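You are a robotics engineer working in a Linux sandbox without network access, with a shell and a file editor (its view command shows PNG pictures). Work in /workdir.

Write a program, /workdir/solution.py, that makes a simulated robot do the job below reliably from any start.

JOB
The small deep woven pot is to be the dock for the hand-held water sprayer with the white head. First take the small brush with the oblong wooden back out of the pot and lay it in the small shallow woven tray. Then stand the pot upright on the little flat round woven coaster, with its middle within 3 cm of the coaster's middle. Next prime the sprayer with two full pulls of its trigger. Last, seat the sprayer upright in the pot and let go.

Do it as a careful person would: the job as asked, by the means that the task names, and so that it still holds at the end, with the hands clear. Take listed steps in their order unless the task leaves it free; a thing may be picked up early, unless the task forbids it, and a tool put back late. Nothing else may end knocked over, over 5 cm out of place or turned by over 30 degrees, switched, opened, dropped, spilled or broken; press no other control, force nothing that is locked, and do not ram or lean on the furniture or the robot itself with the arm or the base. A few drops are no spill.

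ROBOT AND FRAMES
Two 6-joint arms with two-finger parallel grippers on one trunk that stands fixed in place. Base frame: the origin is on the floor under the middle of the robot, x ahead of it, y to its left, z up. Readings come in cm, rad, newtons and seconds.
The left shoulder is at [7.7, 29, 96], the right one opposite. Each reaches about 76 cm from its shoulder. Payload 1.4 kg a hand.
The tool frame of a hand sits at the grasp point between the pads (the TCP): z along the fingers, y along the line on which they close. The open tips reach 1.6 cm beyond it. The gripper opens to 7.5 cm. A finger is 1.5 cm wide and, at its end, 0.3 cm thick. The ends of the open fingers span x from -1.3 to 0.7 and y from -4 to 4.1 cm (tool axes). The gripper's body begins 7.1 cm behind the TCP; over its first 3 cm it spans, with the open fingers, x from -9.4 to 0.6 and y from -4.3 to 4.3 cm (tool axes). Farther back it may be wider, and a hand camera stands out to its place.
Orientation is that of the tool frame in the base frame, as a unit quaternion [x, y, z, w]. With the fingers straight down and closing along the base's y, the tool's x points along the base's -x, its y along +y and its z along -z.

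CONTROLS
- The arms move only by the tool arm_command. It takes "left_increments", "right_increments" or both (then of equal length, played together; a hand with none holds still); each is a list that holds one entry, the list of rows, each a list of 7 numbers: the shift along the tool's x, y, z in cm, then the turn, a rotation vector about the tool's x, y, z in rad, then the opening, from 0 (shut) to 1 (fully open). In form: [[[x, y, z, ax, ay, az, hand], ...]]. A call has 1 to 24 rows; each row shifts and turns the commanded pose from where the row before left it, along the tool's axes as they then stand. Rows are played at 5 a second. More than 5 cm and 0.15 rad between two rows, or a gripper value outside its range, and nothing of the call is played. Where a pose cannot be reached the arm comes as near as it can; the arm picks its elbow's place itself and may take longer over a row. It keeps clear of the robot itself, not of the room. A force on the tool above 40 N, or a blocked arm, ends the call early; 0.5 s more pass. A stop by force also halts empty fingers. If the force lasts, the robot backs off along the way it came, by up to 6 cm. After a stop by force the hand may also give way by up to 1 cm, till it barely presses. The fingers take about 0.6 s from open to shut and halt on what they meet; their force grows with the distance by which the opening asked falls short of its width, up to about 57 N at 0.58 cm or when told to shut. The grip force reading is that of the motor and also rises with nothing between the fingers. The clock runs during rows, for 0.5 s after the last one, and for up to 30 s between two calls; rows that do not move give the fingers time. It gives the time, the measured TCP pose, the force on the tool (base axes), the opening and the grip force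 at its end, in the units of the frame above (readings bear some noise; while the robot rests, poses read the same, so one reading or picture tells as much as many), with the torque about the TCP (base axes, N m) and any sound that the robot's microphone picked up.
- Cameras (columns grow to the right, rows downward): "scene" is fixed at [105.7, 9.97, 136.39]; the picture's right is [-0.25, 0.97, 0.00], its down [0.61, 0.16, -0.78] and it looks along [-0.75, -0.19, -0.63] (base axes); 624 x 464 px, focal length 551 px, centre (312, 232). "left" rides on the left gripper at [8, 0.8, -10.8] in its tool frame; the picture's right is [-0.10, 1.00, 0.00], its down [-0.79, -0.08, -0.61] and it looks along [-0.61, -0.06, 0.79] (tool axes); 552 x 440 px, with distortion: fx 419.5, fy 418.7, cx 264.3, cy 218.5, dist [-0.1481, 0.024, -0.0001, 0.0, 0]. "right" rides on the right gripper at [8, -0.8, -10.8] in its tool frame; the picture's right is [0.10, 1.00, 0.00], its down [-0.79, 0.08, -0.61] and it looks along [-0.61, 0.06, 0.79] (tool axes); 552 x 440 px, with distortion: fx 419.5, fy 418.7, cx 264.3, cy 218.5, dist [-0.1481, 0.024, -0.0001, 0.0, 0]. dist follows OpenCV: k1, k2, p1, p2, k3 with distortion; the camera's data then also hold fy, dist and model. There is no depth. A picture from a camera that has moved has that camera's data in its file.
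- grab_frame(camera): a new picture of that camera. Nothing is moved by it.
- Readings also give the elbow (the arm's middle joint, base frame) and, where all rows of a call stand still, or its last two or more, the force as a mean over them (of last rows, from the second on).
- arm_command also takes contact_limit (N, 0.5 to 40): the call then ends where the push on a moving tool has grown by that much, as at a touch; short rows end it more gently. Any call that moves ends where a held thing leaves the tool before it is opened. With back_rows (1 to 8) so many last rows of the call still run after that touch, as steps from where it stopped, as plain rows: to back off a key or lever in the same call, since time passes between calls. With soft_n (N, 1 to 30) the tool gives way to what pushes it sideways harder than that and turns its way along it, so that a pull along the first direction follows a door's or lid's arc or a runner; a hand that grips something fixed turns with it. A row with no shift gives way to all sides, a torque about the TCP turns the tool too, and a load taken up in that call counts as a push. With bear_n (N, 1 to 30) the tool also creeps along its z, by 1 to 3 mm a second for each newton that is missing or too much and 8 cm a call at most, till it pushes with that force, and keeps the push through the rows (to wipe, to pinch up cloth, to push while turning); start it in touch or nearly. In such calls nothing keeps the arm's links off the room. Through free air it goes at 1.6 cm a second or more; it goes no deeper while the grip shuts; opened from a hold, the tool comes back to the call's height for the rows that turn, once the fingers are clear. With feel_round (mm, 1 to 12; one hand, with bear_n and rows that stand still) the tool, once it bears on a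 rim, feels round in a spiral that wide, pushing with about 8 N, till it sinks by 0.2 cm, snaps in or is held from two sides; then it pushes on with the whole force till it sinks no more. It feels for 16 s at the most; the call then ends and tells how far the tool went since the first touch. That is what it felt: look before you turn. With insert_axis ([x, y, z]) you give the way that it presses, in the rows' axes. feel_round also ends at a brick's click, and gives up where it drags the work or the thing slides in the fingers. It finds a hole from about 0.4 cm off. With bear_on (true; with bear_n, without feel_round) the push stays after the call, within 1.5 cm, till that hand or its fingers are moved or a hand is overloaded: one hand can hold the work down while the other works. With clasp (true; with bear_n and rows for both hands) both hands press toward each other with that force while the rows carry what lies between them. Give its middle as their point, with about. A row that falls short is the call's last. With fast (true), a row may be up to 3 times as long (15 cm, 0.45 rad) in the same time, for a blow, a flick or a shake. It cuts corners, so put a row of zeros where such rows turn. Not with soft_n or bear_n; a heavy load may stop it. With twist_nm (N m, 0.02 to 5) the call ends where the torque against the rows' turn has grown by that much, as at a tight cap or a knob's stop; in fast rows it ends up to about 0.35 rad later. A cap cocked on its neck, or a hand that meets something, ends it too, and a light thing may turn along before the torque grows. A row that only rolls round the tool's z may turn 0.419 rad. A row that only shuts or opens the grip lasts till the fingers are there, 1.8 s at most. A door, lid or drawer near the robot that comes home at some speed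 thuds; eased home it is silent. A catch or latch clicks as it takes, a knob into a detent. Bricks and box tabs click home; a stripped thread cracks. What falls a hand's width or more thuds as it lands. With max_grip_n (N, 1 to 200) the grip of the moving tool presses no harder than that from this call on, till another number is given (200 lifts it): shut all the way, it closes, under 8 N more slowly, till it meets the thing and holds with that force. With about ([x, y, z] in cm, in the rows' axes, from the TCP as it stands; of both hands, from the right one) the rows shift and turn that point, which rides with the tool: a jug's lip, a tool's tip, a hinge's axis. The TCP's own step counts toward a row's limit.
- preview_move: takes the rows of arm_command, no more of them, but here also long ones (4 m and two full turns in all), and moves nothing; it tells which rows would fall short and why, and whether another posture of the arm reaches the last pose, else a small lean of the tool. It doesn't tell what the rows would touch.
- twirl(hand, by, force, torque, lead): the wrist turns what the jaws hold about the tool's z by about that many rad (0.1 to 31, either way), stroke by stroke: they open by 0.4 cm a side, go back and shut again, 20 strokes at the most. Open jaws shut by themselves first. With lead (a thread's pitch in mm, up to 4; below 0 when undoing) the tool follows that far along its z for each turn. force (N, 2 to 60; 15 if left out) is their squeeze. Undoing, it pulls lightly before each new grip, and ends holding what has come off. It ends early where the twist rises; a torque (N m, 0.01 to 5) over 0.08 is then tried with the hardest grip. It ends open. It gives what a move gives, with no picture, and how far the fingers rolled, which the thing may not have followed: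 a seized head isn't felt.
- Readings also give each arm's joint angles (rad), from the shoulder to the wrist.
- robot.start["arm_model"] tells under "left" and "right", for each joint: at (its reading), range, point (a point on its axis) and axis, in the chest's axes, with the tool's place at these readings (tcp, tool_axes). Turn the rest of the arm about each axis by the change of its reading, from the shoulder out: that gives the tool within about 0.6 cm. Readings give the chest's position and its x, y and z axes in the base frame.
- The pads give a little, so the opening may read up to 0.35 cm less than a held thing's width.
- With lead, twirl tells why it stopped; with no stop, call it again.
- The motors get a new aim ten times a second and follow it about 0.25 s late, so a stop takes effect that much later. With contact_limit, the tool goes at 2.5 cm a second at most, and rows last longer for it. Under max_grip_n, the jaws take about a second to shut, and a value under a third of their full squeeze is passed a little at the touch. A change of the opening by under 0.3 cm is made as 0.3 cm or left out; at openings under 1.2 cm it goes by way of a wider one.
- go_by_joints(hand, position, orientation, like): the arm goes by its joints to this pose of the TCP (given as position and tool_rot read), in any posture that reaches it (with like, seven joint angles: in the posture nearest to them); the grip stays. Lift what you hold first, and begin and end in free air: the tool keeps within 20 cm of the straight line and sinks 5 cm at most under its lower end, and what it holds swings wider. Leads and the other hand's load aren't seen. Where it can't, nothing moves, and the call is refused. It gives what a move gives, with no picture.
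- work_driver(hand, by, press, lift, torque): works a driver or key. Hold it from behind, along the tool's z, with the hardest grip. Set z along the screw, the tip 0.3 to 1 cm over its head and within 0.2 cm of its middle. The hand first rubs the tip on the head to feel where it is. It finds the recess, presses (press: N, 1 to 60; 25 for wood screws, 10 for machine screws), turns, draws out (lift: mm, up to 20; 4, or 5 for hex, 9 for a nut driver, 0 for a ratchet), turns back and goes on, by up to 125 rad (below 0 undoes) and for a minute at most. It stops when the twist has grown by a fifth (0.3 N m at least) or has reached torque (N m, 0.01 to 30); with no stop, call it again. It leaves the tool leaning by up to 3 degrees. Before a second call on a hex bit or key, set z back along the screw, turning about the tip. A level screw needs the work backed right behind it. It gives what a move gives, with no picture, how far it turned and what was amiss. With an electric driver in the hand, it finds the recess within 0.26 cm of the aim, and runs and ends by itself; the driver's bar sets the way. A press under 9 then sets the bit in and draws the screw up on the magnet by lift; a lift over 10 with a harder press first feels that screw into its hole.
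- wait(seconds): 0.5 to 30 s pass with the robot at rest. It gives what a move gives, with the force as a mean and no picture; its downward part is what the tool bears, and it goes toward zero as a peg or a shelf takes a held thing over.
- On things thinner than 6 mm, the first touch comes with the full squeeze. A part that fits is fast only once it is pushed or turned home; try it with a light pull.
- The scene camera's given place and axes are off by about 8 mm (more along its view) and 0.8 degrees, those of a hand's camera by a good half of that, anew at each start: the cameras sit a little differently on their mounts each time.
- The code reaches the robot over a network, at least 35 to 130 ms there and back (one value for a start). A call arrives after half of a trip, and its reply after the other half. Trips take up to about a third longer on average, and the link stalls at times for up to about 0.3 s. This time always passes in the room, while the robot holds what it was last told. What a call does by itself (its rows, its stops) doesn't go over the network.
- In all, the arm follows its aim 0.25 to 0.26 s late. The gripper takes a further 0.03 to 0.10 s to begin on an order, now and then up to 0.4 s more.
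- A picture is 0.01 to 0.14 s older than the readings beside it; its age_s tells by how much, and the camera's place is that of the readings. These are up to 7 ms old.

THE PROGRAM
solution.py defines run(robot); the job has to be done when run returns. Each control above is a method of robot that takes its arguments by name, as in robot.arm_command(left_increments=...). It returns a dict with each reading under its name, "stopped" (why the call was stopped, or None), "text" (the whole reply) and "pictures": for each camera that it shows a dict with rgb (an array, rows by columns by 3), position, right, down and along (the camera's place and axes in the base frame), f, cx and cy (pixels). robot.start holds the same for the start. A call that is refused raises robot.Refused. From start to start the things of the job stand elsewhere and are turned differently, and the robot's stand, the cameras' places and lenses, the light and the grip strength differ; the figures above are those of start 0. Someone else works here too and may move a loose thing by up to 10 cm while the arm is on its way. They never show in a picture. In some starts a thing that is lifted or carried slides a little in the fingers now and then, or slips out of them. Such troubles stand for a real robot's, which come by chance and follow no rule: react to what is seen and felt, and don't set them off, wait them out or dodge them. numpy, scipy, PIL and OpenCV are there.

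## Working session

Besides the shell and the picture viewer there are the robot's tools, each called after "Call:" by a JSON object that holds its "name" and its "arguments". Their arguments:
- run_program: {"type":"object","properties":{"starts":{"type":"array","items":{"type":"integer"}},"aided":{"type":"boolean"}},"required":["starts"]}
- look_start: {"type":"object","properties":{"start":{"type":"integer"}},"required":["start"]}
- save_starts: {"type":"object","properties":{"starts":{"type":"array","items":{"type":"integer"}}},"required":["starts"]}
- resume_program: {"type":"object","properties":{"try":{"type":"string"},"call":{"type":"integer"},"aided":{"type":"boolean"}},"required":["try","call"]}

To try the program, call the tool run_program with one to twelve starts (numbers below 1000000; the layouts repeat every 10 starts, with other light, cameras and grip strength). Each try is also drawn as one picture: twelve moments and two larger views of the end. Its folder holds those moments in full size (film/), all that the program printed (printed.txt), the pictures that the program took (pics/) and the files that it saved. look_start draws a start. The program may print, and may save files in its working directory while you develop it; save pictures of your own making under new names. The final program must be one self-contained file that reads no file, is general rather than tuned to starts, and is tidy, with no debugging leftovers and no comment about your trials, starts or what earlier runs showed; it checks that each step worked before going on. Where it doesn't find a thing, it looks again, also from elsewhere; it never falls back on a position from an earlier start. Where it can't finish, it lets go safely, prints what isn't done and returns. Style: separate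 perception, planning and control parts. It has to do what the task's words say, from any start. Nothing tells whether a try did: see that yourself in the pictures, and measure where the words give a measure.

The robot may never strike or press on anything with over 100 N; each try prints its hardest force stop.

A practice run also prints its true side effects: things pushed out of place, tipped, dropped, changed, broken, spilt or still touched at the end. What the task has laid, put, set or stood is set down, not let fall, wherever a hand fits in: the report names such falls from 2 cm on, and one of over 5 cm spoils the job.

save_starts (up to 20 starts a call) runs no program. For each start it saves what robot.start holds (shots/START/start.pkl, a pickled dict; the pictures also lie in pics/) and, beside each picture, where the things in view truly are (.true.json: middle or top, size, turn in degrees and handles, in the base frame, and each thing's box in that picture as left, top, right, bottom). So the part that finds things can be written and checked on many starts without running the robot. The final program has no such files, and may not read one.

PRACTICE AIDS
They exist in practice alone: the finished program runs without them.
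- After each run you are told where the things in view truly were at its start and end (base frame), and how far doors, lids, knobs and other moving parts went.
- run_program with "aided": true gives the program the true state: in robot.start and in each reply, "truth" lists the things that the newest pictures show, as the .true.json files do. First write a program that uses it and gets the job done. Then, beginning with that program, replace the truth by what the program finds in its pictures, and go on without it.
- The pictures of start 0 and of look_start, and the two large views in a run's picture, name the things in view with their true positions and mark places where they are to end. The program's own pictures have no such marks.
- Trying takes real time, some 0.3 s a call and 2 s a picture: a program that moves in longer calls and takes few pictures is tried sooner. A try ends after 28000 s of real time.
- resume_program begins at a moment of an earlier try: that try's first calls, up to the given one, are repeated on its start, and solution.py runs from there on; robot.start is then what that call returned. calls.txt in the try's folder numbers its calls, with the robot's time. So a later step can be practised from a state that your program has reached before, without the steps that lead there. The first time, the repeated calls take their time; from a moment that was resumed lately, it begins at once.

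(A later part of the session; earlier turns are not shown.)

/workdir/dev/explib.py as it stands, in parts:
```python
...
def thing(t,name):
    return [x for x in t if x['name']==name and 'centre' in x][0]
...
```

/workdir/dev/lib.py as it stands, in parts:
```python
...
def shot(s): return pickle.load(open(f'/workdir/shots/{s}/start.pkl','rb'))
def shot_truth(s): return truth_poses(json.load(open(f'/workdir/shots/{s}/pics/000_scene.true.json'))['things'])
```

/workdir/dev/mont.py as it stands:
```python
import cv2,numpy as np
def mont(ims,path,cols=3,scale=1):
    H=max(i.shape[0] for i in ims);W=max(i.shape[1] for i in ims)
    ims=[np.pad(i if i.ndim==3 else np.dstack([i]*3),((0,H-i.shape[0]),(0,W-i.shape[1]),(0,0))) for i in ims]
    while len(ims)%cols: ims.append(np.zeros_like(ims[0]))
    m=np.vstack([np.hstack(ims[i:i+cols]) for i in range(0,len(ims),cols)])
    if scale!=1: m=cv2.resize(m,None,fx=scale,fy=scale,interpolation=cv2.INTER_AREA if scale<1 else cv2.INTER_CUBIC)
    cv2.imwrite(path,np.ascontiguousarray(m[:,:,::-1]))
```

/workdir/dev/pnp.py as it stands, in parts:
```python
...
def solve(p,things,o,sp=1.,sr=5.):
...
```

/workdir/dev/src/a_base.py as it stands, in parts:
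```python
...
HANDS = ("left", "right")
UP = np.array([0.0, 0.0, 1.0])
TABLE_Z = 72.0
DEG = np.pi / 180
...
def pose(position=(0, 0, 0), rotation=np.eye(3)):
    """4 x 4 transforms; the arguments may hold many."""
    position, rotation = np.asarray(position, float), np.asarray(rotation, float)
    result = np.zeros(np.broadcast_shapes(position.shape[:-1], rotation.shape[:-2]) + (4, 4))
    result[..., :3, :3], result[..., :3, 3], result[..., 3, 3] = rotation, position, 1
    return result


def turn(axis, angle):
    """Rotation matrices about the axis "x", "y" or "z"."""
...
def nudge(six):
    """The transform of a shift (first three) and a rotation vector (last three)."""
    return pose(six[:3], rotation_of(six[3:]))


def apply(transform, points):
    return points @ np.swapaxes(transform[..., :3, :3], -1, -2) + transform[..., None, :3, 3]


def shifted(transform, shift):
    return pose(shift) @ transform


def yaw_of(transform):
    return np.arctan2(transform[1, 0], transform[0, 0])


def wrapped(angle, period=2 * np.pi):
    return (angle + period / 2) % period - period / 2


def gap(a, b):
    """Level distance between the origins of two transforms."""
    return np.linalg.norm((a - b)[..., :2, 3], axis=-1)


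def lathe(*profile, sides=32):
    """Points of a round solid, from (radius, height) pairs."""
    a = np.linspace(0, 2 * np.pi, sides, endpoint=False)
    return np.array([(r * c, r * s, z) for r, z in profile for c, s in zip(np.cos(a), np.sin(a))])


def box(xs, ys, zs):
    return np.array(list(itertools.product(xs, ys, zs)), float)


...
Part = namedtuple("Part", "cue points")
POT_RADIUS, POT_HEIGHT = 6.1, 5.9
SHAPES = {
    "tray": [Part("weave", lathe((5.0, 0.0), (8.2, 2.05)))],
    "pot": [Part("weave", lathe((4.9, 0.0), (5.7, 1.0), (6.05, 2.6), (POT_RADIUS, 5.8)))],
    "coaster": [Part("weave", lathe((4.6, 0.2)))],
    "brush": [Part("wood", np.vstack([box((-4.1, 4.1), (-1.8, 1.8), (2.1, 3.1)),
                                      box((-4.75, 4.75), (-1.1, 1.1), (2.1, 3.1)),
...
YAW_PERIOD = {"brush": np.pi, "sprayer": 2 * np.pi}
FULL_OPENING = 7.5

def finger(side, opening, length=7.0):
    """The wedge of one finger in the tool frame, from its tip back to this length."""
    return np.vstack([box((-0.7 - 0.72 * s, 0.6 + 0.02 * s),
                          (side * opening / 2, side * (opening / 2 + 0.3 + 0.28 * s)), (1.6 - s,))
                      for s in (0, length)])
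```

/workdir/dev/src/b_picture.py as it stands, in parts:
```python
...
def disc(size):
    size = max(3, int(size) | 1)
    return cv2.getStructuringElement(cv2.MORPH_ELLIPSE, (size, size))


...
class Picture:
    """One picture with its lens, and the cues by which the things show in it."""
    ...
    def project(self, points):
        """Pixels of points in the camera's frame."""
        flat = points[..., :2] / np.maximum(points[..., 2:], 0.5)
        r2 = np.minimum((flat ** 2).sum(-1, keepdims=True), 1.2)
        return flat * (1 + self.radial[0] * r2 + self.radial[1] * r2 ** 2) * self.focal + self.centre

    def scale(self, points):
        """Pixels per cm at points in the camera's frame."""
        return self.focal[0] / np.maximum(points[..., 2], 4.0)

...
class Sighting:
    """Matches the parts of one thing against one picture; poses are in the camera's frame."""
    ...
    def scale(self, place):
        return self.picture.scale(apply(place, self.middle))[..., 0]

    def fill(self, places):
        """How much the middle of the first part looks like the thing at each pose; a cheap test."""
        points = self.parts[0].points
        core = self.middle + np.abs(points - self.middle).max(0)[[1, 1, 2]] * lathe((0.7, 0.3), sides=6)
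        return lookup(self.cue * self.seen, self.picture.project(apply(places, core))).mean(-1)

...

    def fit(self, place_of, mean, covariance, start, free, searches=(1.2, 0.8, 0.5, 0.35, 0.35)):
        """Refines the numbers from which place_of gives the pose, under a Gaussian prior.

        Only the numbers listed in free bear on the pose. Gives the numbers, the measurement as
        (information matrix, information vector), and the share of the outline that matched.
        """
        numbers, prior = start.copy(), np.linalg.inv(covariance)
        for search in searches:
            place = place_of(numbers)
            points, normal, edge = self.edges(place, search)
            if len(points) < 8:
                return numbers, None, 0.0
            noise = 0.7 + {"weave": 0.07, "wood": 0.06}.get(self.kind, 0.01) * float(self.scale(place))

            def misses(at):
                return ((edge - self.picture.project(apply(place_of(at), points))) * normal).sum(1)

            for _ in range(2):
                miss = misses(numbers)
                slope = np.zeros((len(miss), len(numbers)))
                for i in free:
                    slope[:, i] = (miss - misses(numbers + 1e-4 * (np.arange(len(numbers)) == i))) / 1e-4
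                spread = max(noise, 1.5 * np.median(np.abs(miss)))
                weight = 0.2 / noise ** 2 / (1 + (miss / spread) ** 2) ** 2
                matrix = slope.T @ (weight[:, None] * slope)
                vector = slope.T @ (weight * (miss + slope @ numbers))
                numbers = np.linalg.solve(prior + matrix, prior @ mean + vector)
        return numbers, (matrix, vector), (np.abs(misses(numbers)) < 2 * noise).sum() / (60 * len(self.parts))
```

View /workdir/view/a.png

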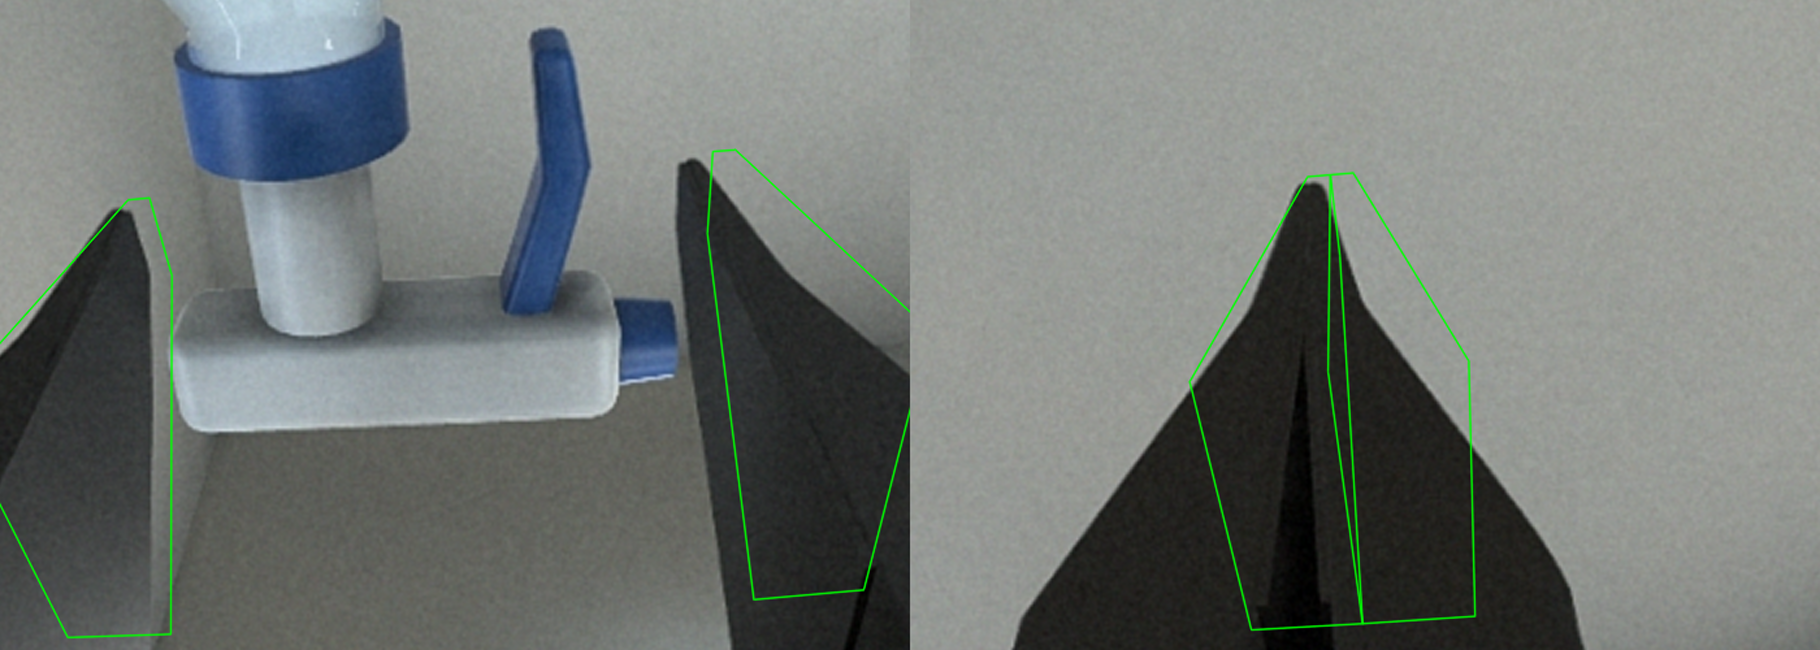

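```bash
cd /workdir/dev/src; python3 - <<'E'
s=open('a_base.py').read()
s=s[:s.index('def finger(')]+'''def finger(side, opening, whole=False):
    """One finger in the tool frame: its slim end, or all of it."""
    cuts = [(1.6, -0.6, 0.6, 0.2), (-0.6, -2.2, 0.62, 0.55)] + whole * [(-7.1, -7.5, 0.7, 2.7)]
    return np.vstack([box((top, bottom), (side * opening / 2, side * (opening / 2 + thick)), (z,))
                      for z, top, bottom, thick in cuts])
'''
open('a_base.py','w').write(s)
s=open('b_picture.py').read()
s=s.replace('''    def fit(self, place_of, mean, covariance, start, free, searches=(1.2, 0.8, 0.5, 0.35, 0.35)):''','''    def fit(self, place_of, mean, covariance, free, place, searches=(1.0, 0.7, 0.5, 0.35, 0.35)):''')
s=s.replace('''        numbers, prior = start.copy(), np.linalg.inv(covariance)
        for search in searches:
            place = place_of(numbers)
''','''        numbers, prior = mean.copy(), np.linalg.inv(covariance)
        for search in searches:
''')
s=s.replace("for _ in range(2):","for _ in range(4 if search == searches[0] else 2):")
s=s.replace('''prior @ mean + vector)
''','''prior @ mean + vector)
            place = place_of(numbers)
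''')
open('b_picture.py','w').write(s)
E
cat > c_kin.py <<'E'


class Kinematics:
    """Closed-form model of one arm, measured off the robot's own arm model.

    A posture holds the arm's bearing, its shoulder, elbow and wrist angles, and the hand's
    swing and roll.
    """

    # Balls (x, y, z, radius) in the tool frame that enclose the hand behind its fingers.
    HAND = np.array([(x, y, -8.8, 2.6) for x in (-1.0, -4.4, -7.6) for y in (-4.4, 0, 4.4)]
                    + [(-4.4, 0, z, 3.6) for z in (-12.5, -16, -19.5)]
                    + [(1.5, 0, -12.3, 1.5), (5.0, 0, -12.1, 1.5), (8.7, 0.7, -11.8, 1.4), (8.7, -0.7, -11.8, 1.4)])

    def __init__(self, model, chest):
        joints = [i for i, axis in enumerate(model["axis"]) if np.any(axis)]
        at, ranges, point, axis = (np.array(model[key])[joints] for key in ("at", "range", "point", "axis"))
        ahead = np.cross(axis[1], UP)
        wrist = point[5] + axis[5] * ((point[4] - point[5]) @ axis[5])
        chain = np.array([complex(p[2], (p - point[0]) @ ahead) for p in (*point[1:4], wrist)])
        self.base = np.array([*point[0][:2], 0]) + chest
        self.shoulder, self.links = chain[0], np.abs(np.diff(chain))
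        self.wrist = np.array(model["tool_axes"]) @ (wrist - model["tcp"])
        self.straight = at[2] - np.diff(np.angle(np.diff(chain)))[0]
        half = np.diff(ranges)[:, 0] / 2
        self.limits = np.array([(-1.6, 1.6), ranges[1], (self.straight, ranges[2, 1]), ranges[3],
                                (-half[4], half[4]), (-half[5], half[5])])

    def bearing(self, place):
        return np.arctan2(place[..., 1, 3] - self.base[1], place[..., 0, 3] - self.base[0])

    def joints(self, posture):
        """Shoulder, elbow and the two wrist points."""
        slopes = np.cumsum(posture[..., 1:4], -1) - (0, self.straight, 0)
        chain = np.cumsum(self.links * np.exp(1j * slopes), -1)
        chain = self.shoulder + np.concatenate([0 * chain[..., :1], chain], -1)
        bearing = posture[..., :1]
        return self.base + np.stack([chain.imag * np.cos(bearing), chain.imag * np.sin(bearing), chain.real], -1)

    def tool(self, posture):
        rotation = (turn("z", posture[..., 0]) @ turn("y", posture[..., 1:4].sum(-1))
                    @ turn("x", posture[..., 4]) @ turn("z", posture[..., 5]))
        return pose(self.joints(posture)[..., 3, :] - rotation @ self.wrist, rotation)

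    def posture(self, tool):
        """The posture for a tool pose, and its slack: about how many cm are left to any limit."""
        wrist = apply(tool, self.wrist[None])[..., 0, :] - self.base
        bearing = np.arctan2(wrist[..., 1], wrist[..., 0])
        m = turn("z", -bearing) @ tool[..., :3, :3]
        slope = wrapped(np.arctan2(m[..., 0, 2], m[..., 2, 2]) - 2) + 2
        upper, fore, last = self.links
        span = (wrist[..., 2] + 1j * np.hypot(wrist[..., 0], wrist[..., 1])
                - self.shoulder - last * np.exp(1j * slope))
        bend = np.arccos(np.clip((np.abs(span) ** 2 - upper ** 2 - fore ** 2) / (2 * upper * fore), -1, 1))
        lean = np.angle(span) - np.angle(upper + fore * np.exp(1j * bend))
        posture = np.stack([bearing, lean, bend + self.straight, slope - lean - bend - self.straight,
                            -np.arcsin(np.clip(m[..., 1, 2], -1, 1)), np.arctan2(m[..., 1, 0], m[..., 1, 1])], -1)
        room = 15 * np.minimum(posture - self.limits[:, 0], self.limits[:, 1] - posture)
        return posture, np.minimum(room.min(-1), upper + fore - np.abs(span))

    def balls(self, posture, opening=FULL_OPENING):
        """Centres and radii of balls that enclose fingers, hand and arm, in this order."""
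        fingers = [(x, side * (opening / 2 + y), z, radius) for side in (-1, 1) for x, y, z, radius in
                   ((0, 0.2, 1.0, 0.7), (-0.7, 0.3, -0.8, 1.3), (-1.3, 0.7, -3.3, 1.9), (-2, 1.2, -6, 2.4))]
        hand = np.vstack([fingers, self.HAND])
        joints = self.joints(posture)
        shares = np.array([0, 0.25, 0.5, 0.75])[:, None, None]
        arm = joints[..., None, :3, :] * (1 - shares) + joints[..., None, 1:, :] * shares
        arm = arm.reshape(posture.shape[:-1] + (-1, 3))
        return (np.concatenate([apply(self.tool(posture), hand[:, :3]), arm], -2),
                np.concatenate([hand[:, 3], np.full(arm.shape[-2], 4.2)]))
E
cat > d_world.py <<'E'


class World:
    """Where the things and the hands truly are: one Kalman filter over all pictures.

    Beside each thing's place and yaw it keeps the errors of the scene camera, of each hand
    camera's mount, and of each hand's read pose (a lasting part and one that drifts as the arm
    moves).
    """

    SPREAD = {"scene": [0.4, 0.4, 0.7] + 3 * [0.5 * DEG], "mount": 3 * [0.3] + 3 * [0.3 * DEG],
              "bias": 3 * [0.3] + 3 * [2.5 * DEG], "drift": 3 * [0.4] + 3 * [1.0 * DEG],
              "thing": [6.0, 6.0, 0.5]}
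    AREA = ((24, 86), (-46, 46))

    def __init__(self, start):
        keys = ([("scene", None)] + list(itertools.product(("mount", "bias", "drift"), HANDS))
                + [("thing", name) for name in SHAPES])
        spreads = [self.SPREAD[kind] for kind, _ in keys]
        ends = np.cumsum([len(s) for s in spreads])
        self.slot = {key: np.arange(end - len(s), end) for key, s, end in zip(keys, spreads, ends)}
        self.numbers, self.covariance = np.zeros(ends[-1]), np.diag(np.concatenate(spreads) ** 2)
        self.arms = {h: Kinematics(start["arm_model"][h], np.array(start["chest position"])) for h in HANDS}
        self.known, self.held = set(), {}
        self.read, self.opening, self.posture = {}, {}, {}
        self.take_readings(start)
        self.mount = {h: np.linalg.inv(self.read[h]) @ Picture(start["pictures"][h]).given_pose for h in HANDS}

    # ---- what is believed ----

    def place(self, name, numbers=None):
        x, y, yaw = (self.numbers if numbers is None else numbers)[self.slot["thing", name]]
        return pose((x, y, TABLE_Z + {"brush": 0.35}.get(name, 0.0)), turn("z", yaw))

    def hand_error(self, hand, numbers=None):
        """Takes the tool frame as it is read to the true one."""
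        numbers = self.numbers if numbers is None else numbers
        return nudge(numbers[self.slot["bias", hand]] + numbers[self.slot["drift", hand]])

    def tool(self, hand, numbers=None):
        return self.read[hand] @ self.hand_error(hand, numbers)

    def lens(self, hand, numbers=None):
        """The hand camera in the tool frame."""
        return self.mount[hand] @ nudge((self.numbers if numbers is None else numbers)[self.slot["mount", hand]])

    def eye(self, camera, picture, numbers):
        if camera == "scene":
            return picture.given_pose @ nudge(numbers[self.slot["scene", None]])
        return self.tool(camera, numbers) @ self.lens(camera, numbers)

    def take_readings(self, reply):
        for hand in HANDS:
            self.read[hand] = pose(reply[hand + "_position"], Rotation.from_quat(reply[hand + "_tool_rot"]).as_matrix())
            self.opening[hand] = reply[hand + "_opening"]
            posture = self.arms[hand].posture(self.read[hand])[0]
            keep = np.exp(-np.linalg.norm(posture - self.posture.get(hand, posture)) / 2.5)
            self.posture[hand] = posture
            self.numbers[self.slot["drift", hand]] *= keep
            self.covariance = self.loosened(("drift", hand), keep)

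    def loosened(self, key, keep=0.0):
        """The covariance with only this share of what is known about one slot kept."""
        slot, result = self.slot[key], self.covariance.copy()
        result[slot] *= keep
        result[:, slot] *= keep
        result[slot, slot] += (1 - keep ** 2) * np.square(self.SPREAD[key[0]])
        return result

    def expect(self, name, place):
        """A thing has been put about here."""
        self.numbers[self.slot["thing", name]] = (*place[:2, 3], yaw_of(place))
        self.covariance = self.loosened(("thing", name))
        self.known.add(name)

    # ---- what pictures add ----

    def hidden(self, camera, picture, name):
        """Pixels in which the robot or another thing may hide this thing."""
        eye = self.eye(camera, picture, self.numbers)
        to_camera = np.linalg.inv(eye)
        mask = np.zeros(picture.rgb.shape[:2], np.uint8)
        distance = gap(eye, self.place(name)) if name in self.known else np.inf
        for hand in HANDS:
            tool = to_camera @ self.tool(hand)
            if hand == camera:
                mask |= self.own_fingers(hand, picture)
            else:
                centres, radii = self.arms[hand].balls(self.posture[hand], self.opening[hand])
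                for centre, radius in zip(apply(to_camera, centres), radii):
                    if centre[2] > 6 and np.abs(centre[:2]).max() < centre[2]:
                        pixel = tuple(int(v) for v in picture.project(centre))
                        cv2.circle(mask, pixel, int((radius + 0.7) * picture.scale(centre)), 1, -1)
            if hand in self.held:
                other, grip = self.held[hand]
                mask |= picture.cover([apply(tool @ grip, part.points) for part in SHAPES[other]])
        lowest = SHAPES[name][0].points[:, 2].min()
        for other in self.known - {name, "coaster"}:
            place = to_camera @ self.place(other)
            if SHAPES[other][-1].points[:, 2].max() > lowest and gap(eye, self.place(other)) < distance + 4:
                cover = picture.cover([apply(place, part.points) for part in SHAPES[other]])
                if (name, other) == ("brush", "pot"):
                    cover &= 1 - picture.cover([apply(place, lathe((POT_RADIUS - 0.4, POT_HEIGHT)))])
                mask |= cv2.dilate(cover, disc(0.8 * picture.scale(place[:3, 3])))
        return mask

    def own_fingers(self, hand, picture):
        solids = [finger(side, self.opening[hand], whole=True) for side in (-1, 1)]
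        solids.append(box((-9.4, 0.8), (-7, 7), (-7.0, -7.6)))
        return cv2.dilate(picture.cover([apply(np.linalg.inv(self.lens(hand)), s) for s in solids]), disc(9))

    def absorb(self, mean, covariance, measurement):
        prior = np.linalg.inv(covariance)
        self.covariance = np.linalg.inv(prior + measurement[0])
        self.numbers = self.covariance @ (prior @ mean + measurement[1])

    def see_fingers(self, hand, picture):
        """Finds how the camera sits on its mount, from the ends of the open fingers."""
        def place_of(numbers):
            return np.linalg.inv(self.lens(hand, numbers))

        place = place_of(self.numbers)
        hidden = picture.cover([apply(place, box((-9.0, 0.6), (-9, 9), (-0.4, -7)))])
        sighting = Sighting(picture, [Part("dark", finger(s, self.opening[hand])) for s in (-1, 1)], hidden, place)
        steps = np.arange(-0.8, 0.81, 0.08)
        places = shifted(place, np.array(list(itertools.product(steps, steps, (-0.5, 0, 0.5)))))
        _, measurement, matched = sighting.fit(place_of, self.numbers, self.covariance, self.slot["mount", hand],
                                               places[np.argmax(sighting.score(places)[0])], (0.2, 0.12, 0.1))
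        if matched > 0.2:
            self.absorb(self.numbers, self.covariance, measurement)
        return matched

    def search(self, sighting, name, to_camera, heights, radius):
        """The pose on the table that matches the picture best, with its score and share in view."""
        step = 0.6 if name in YAW_PERIOD else 1.0
        middle = self.place(name)[:3, 3]
        spans = [(c - radius, c + radius) for c in middle[:2]] if radius else self.AREA
        spots = np.stack(np.meshgrid(*(np.arange(a, b, step) for a, b in spans),
                                     middle[2] + np.arange(-round(heights / step), round(heights / step) + 1) * step), -1)
        places = pose(spots.reshape(-1, 3))
        places = places[np.argsort(-sighting.fill(to_camera @ places), kind="stable")[:3000]]
        if name in YAW_PERIOD:
            if name == "sprayer":
                places = places[np.argsort(-sighting.score(to_camera @ places, parts=1)[0])]
            yaws = np.arange(0, YAW_PERIOD[name], 10 * DEG)
            places = (places[:250 if name == "brush" else 60, None] @ pose(rotation=turn("z", yaws))).reshape(-1, 4, 4)
        score, shown = sighting.score(to_camera @ places)
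        best = np.argmax(score - 0.02 * np.abs(places[:, 2, 3] - middle[2]))
        return places[best]

    def see(self, camera, picture, name, radius=13.0):
        """Looks for one standing thing in a picture, near its last place if it has one."""
        def place_of(numbers):
            return np.linalg.inv(self.eye(camera, picture, numbers)) @ self.place(name, numbers)

        key, known = ("thing", name), name in self.known
        to_camera = np.linalg.inv(self.eye(camera, picture, self.numbers))
        near = self.place(name) if known else pose((*np.mean(self.AREA, 1), TABLE_Z))
        sighting = Sighting(picture, SHAPES[name], self.hidden(camera, picture, name), to_camera @ near)
        found = self.search(sighting, name, to_camera, 0.0 if camera == "scene" else 3.0, radius if known else None)
        errors = [("scene", None)] if camera == "scene" else [(kind, camera) for kind in ("mount", "bias", "drift")]
        free = np.concatenate([self.slot[k] for k in errors + [key]])
        before = self.numbers[self.slot[key]]
        anew, loose = self.numbers.copy(), self.loosened(key)
        anew[self.slot[key]] = (*found[:2, 3], before[2] + wrapped(yaw_of(found) - before[2], YAW_PERIOD.get(name, 1e-9)))
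        found = pose(found[:3, 3], self.place(name, anew)[:3, :3])
        numbers, measurement, matched = sighting.fit(place_of, anew, loose, free if name in YAW_PERIOD else free[:-1],
                                                     to_camera @ found)
        score, shown = sighting.score(place_of(numbers))
        self.last = dict(score=score, shown=shown, matched=matched, place=place_of(numbers), found=to_camera @ found)
        if matched < 0.2 or score < 0.25 or score < 0.5 * shown:
            return False

        def misfit(mean, covariance):
            prior = np.linalg.inv(covariance)
            best = np.linalg.solve(prior + measurement[0], prior @ mean + measurement[1])
            return ((best - mean) @ prior @ (best - mean) + (best - numbers) @ measurement[0] @ (best - numbers)
                    + 2 * (best - numbers) @ (measurement[0] @ numbers - measurement[1]))

        self.covariance[self.slot[key], self.slot[key]] += np.square([0.1, 0.1, 0.5 * DEG])
        self.last["chi"] = misfit(self.numbers, self.covariance), misfit(anew, loose)
        if self.last["chi"][1] > 30:
            return False
        if known and misfit(self.numbers, self.covariance) < misfit(anew, loose) + 12:
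            self.absorb(self.numbers, self.covariance, measurement)
        else:
            self.absorb(anew, loose, measurement)
        self.known.add(name)
        return True
E
cd ..; cat > t2.py <<'E'
from lib import *
rng=range(int(sys.argv[1]),int(sys.argv[2])); rows=[]
for s in rng:
    d=shot(s); T=shot_truth(s); w=World(d); pic=Picture(d['pictures']['scene']); t0=time.time(); o=f'{s:3d}'
    for n in ('sprayer','tray','pot','coaster','brush'):
        ok=w.see('scene',pic,n); l=w.last
        e=(w.place(n)-T[n])[:2,3]; ye=wrapped(yaw_of(w.place(n))-yaw_of(T[n]),YAW_PERIOD.get(n,1e-9))/DEG
        o+=f" | {n[:3]} {'' if ok else 'XXX'}{l['score']:.2f}/{l['matched']:.2f} {e[0]:4.1f} {e[1]:4.1f}"+(f' {ye:3.0f}' if n in YAW_PERIOD else '')
    print(o,f'{time.time()-t0:.1f}s')
E
python3 t2.py 0 24
```

```text
  0 | spr 0.60/0.46 -1.3  0.2   2 | tra 0.90/0.88 -1.3  0.0 | pot 0.83/0.90 -0.7  0.2 | coa 1.00/0.92 -1.0  0.4 | bru 0.54/0.45 19.7 -40.7  -7 0.8s
  1 | spr 0.64/0.57 -0.8  1.7  -0 | tra 0.99/0.95 -0.3  1.8 | pot 0.89/0.85  0.1  1.8 | coa 1.00/1.00 -0.2  1.4 | bru 0.55/0.37 19.2 -39.4  -7 0.6s
  2 | spr 0.53/0.43 -0.6  0.5  -1 | tra 0.65/0.70 -1.1  1.8 | pot 0.99/0.83 -0.9  1.5 | coa 0.36/0.35 -0.8  0.9 | bru 0.68/0.70 -0.8  1.1  -1 0.6s
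  3 | spr 0.51/0.42 -0.7  1.4  -1 | tra 1.00/1.00 -0.3  1.3 | pot 0.87/0.97  0.0  1.2 | coa 1.00/1.00 -0.3  1.2 | bru 0.60/0.68 -0.5  1.4   1 1.0s
  4 | spr 0.51/0.47 -0.3  2.3   1 | tra 0.94/0.98  0.4  2.3 | pot 0.83/0.93  0.4  2.1 | coa 1.00/1.00  0.0  2.2 | bru 0.72/0.80 -0.1  2.3   1 0.5s
  5 | spr 0.73/0.54 -0.6  0.6   3 | tra 0.71/0.60 -0.7 -0.3 | pot 0.67/0.53  0.0  0.7 | coa 1.00/1.00  0.1  0.5 | bru 0.68/0.82 -0.6  0.2   2 0.5s
  6 | spr 0.56/0.45 -1.0 -0.9   1 | tra 0.66/0.53 -1.5 -2.0 | pot 0.60/0.58 -1.3 -1.3 | coa 1.00/1.00 -0.7 -1.1 | bru 0.41/0.43 -1.2 -0.9  -0 0.5s
  7 | spr 0.63/0.56  0.5  0.1  -1 | tra 1.00/1.00  1.1  0.2 | pot 0.94/0.98  1.4  0.0 | coa 1.00/0.97  1.1  0.1 | bru 0.63/0.77  1.1  0.1   1 0.6s
  8 | spr XXX0.43/0.30 -60.0 -17.9 -90 | tra 0.98/0.95 -0.1 -1.3 | pot 1.00/0.98  0.3 -2.0 | coa 1.00/1.00 -0.2 -1.7 | bru 0.53/0.53 -0.0 -1.5  -2 0.6s
  9 | spr 0.60/0.52 -0.0  1.0   0 | tra 0.95/0.97  0.5  0.8 | pot 0.86/0.90  0.7  0.8 | coa 1.00/0.98  0.4  0.9 | bru 0.60/0.52  0.1  1.0  -0 0.6s
 10 | spr 0.58/0.47 -0.7  1.3  -2 | tra 0.98/1.00 -0.8  2.1 | pot 0.82/0.97 -0.3  1.8 | coa 1.00/0.97 -0.7  1.6 | bru 0.58/0.67 -0.6  1.9  -1 0.6s
 11 | spr 0.54/0.43 -0.1  0.1  -1 | tra 0.82/0.97  0.5  0.3 | pot XXX0.49/0.50 -38.1 -1.0 | coa 1.00/0.97 -0.2  0.3 | bru 0.70/0.68 -10.5 -19.7  90 0.7s
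 12 | spr 0.56/0.53 -1.4 -1.2   0 | tra 0.99/1.00 -0.3 -1.7 | pot 0.94/0.92  0.0 -1.7 | coa 1.00/1.00 -0.4 -1.5 | bru 0.60/0.73 -0.5 -1.5  -2 0.5s
 13 | spr 0.53/0.42 -0.4 -0.6  -2 | tra 0.85/0.87 -0.5 -0.7 | pot 0.62/0.70 -0.4 -0.5 | coa 1.00/0.98 -0.6 -0.6 | bru 0.91/0.88 -13.4 -7.8   0 0.5s
 14 | spr 0.51/0.49  0.0  0.3   1 | tra 0.99/0.98  0.8 -0.4 | pot 0.93/0.95  1.1 -0.5 | coa 1.00/1.00  0.8 -0.3 | bru 0.63/0.77  0.7 -0.2  -0 0.4s
 15 | spr 0.58/0.53 -2.1  1.0  -0 | tra 1.00/0.97 -1.5  0.9 | pot 0.97/0.98 -1.3  0.7 | coa 1.00/1.00 -1.7  0.9 | bru 0.63/0.70 -1.7  1.1   1 0.6s
 16 | spr 0.63/0.56 -0.8  0.2  -0 | tra 1.00/1.00 -0.3  0.1 | pot 0.89/0.97 -0.3  0.2 | coa 1.00/1.00 -0.3  0.1 | bru 0.50/0.48 -0.7  0.2   1 0.5s
 17 | spr 0.69/0.47  1.2 -0.1  -1 | tra 0.99/0.98  1.6  0.8 | pot 0.91/0.88  1.7  0.4 | coa 1.00/0.83  1.0 -0.0 | bru 0.53/0.55  1.1  0.3   0 0.6s
 18 | spr 0.53/0.47 -0.3  0.8  -5 | tra 1.00/1.00  1.1 -0.2 | pot 0.98/0.97  1.5 -0.1 | coa 1.00/1.00  1.3 -0.3 | bru 0.45/0.47  0.9  0.1  -1 0.7s
 19 | spr 0.63/0.56 -1.9 -2.1  -2 | tra 0.85/0.72 -1.7 -3.3 | pot 0.81/0.85 -1.2 -2.6 | coa 1.00/1.00 -1.3 -2.3 | bru 0.35/0.45 -2.1 -2.6   1 0.6s
 20 | spr 0.58/0.49  1.7 -0.4  -0 | tra 0.94/0.95  2.0 -0.4 | pot 0.70/0.72  2.3 -0.5 | coa 1.00/1.00  2.2 -0.5 | bru 0.70/0.62 -8.4 -22.1  -0 0.5s
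 21 | spr 0.51/0.39 -2.4 -0.4 -16 | tra 0.85/0.95 -0.4 -1.3 | pot 0.55/0.55 -0.3 -1.3 | coa 1.00/1.00 -0.4 -1.1 | bru 0.52/0.37 19.9 -45.1 -21 0.4s
 22 | spr 0.51/0.45 -2.6  0.9 -11 | tra 0.91/0.97 -1.0 -0.3 | pot 0.72/0.70 -0.6 -0.1 | coa 1.00/1.00 -0.4 -0.1 | bru 0.45/0.50 -1.5  0.2   1 0.4s
 23 | spr 0.61/0.56 -0.5  3.0  -0 | tra 0.97/0.98  0.0  3.2 | pot 0.94/0.83  0.4  3.2 | coa 1.00/1.00 -0.1  2.8 | bru 0.48/0.53 -0.5  3.4   0 0.6s
```

```bash
cd /workdir/dev; ls . src; sed -i 's/"scene": \[0.4, 0.4, 0.7\] + 3 \* \[0.5 \* DEG\], "mount": 3 \* \[0.3\] + 3 \* \[0.3 \* DEG\]/"scene": [0.9, 0.9, 1.4] + 3 * [0.8 * DEG], "mount": 3 * [0.45] + 3 * [0.45 * DEG]/' src/d_world.py
cat > t3.py <<'E'
from lib import *
ims=[]
for s,n in [(0,'brush'),(19,'brush'),(11,'pot'),(21,'sprayer'),(8,'sprayer'),(22,'sprayer')]:
    d=shot(s); T=shot_truth(s); pic=Picture(d['pictures']['scene']); tc=np.linalg.inv(pic.given_pose)
    pl=tc@T[n]; si=Sighting(pic,SHAPES[n],np.zeros(pic.rgb.shape[:2]),pl)
    c=pic.project(apply(pl,si.middle))[0]
    for im in (pic.rgb,si.cue*255):
        ims.append(cv2.resize(cv2.getRectSubPix(im.astype(np.uint8),(110,100),tuple(map(float,c))),None,fx=4,fy=4,interpolation=cv2.INTER_NEAREST))
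mont(ims,'../view/a.png',4)
E
python3 t3.py
```

```text
.:
arm.py
ev.py
explib.py
kin.py
lib.py
mont.py
pnp.py
rect.py
src
t1.py
t2.py

src:
a_base.py
b_picture.py
c_kin.py
d_world.py
```

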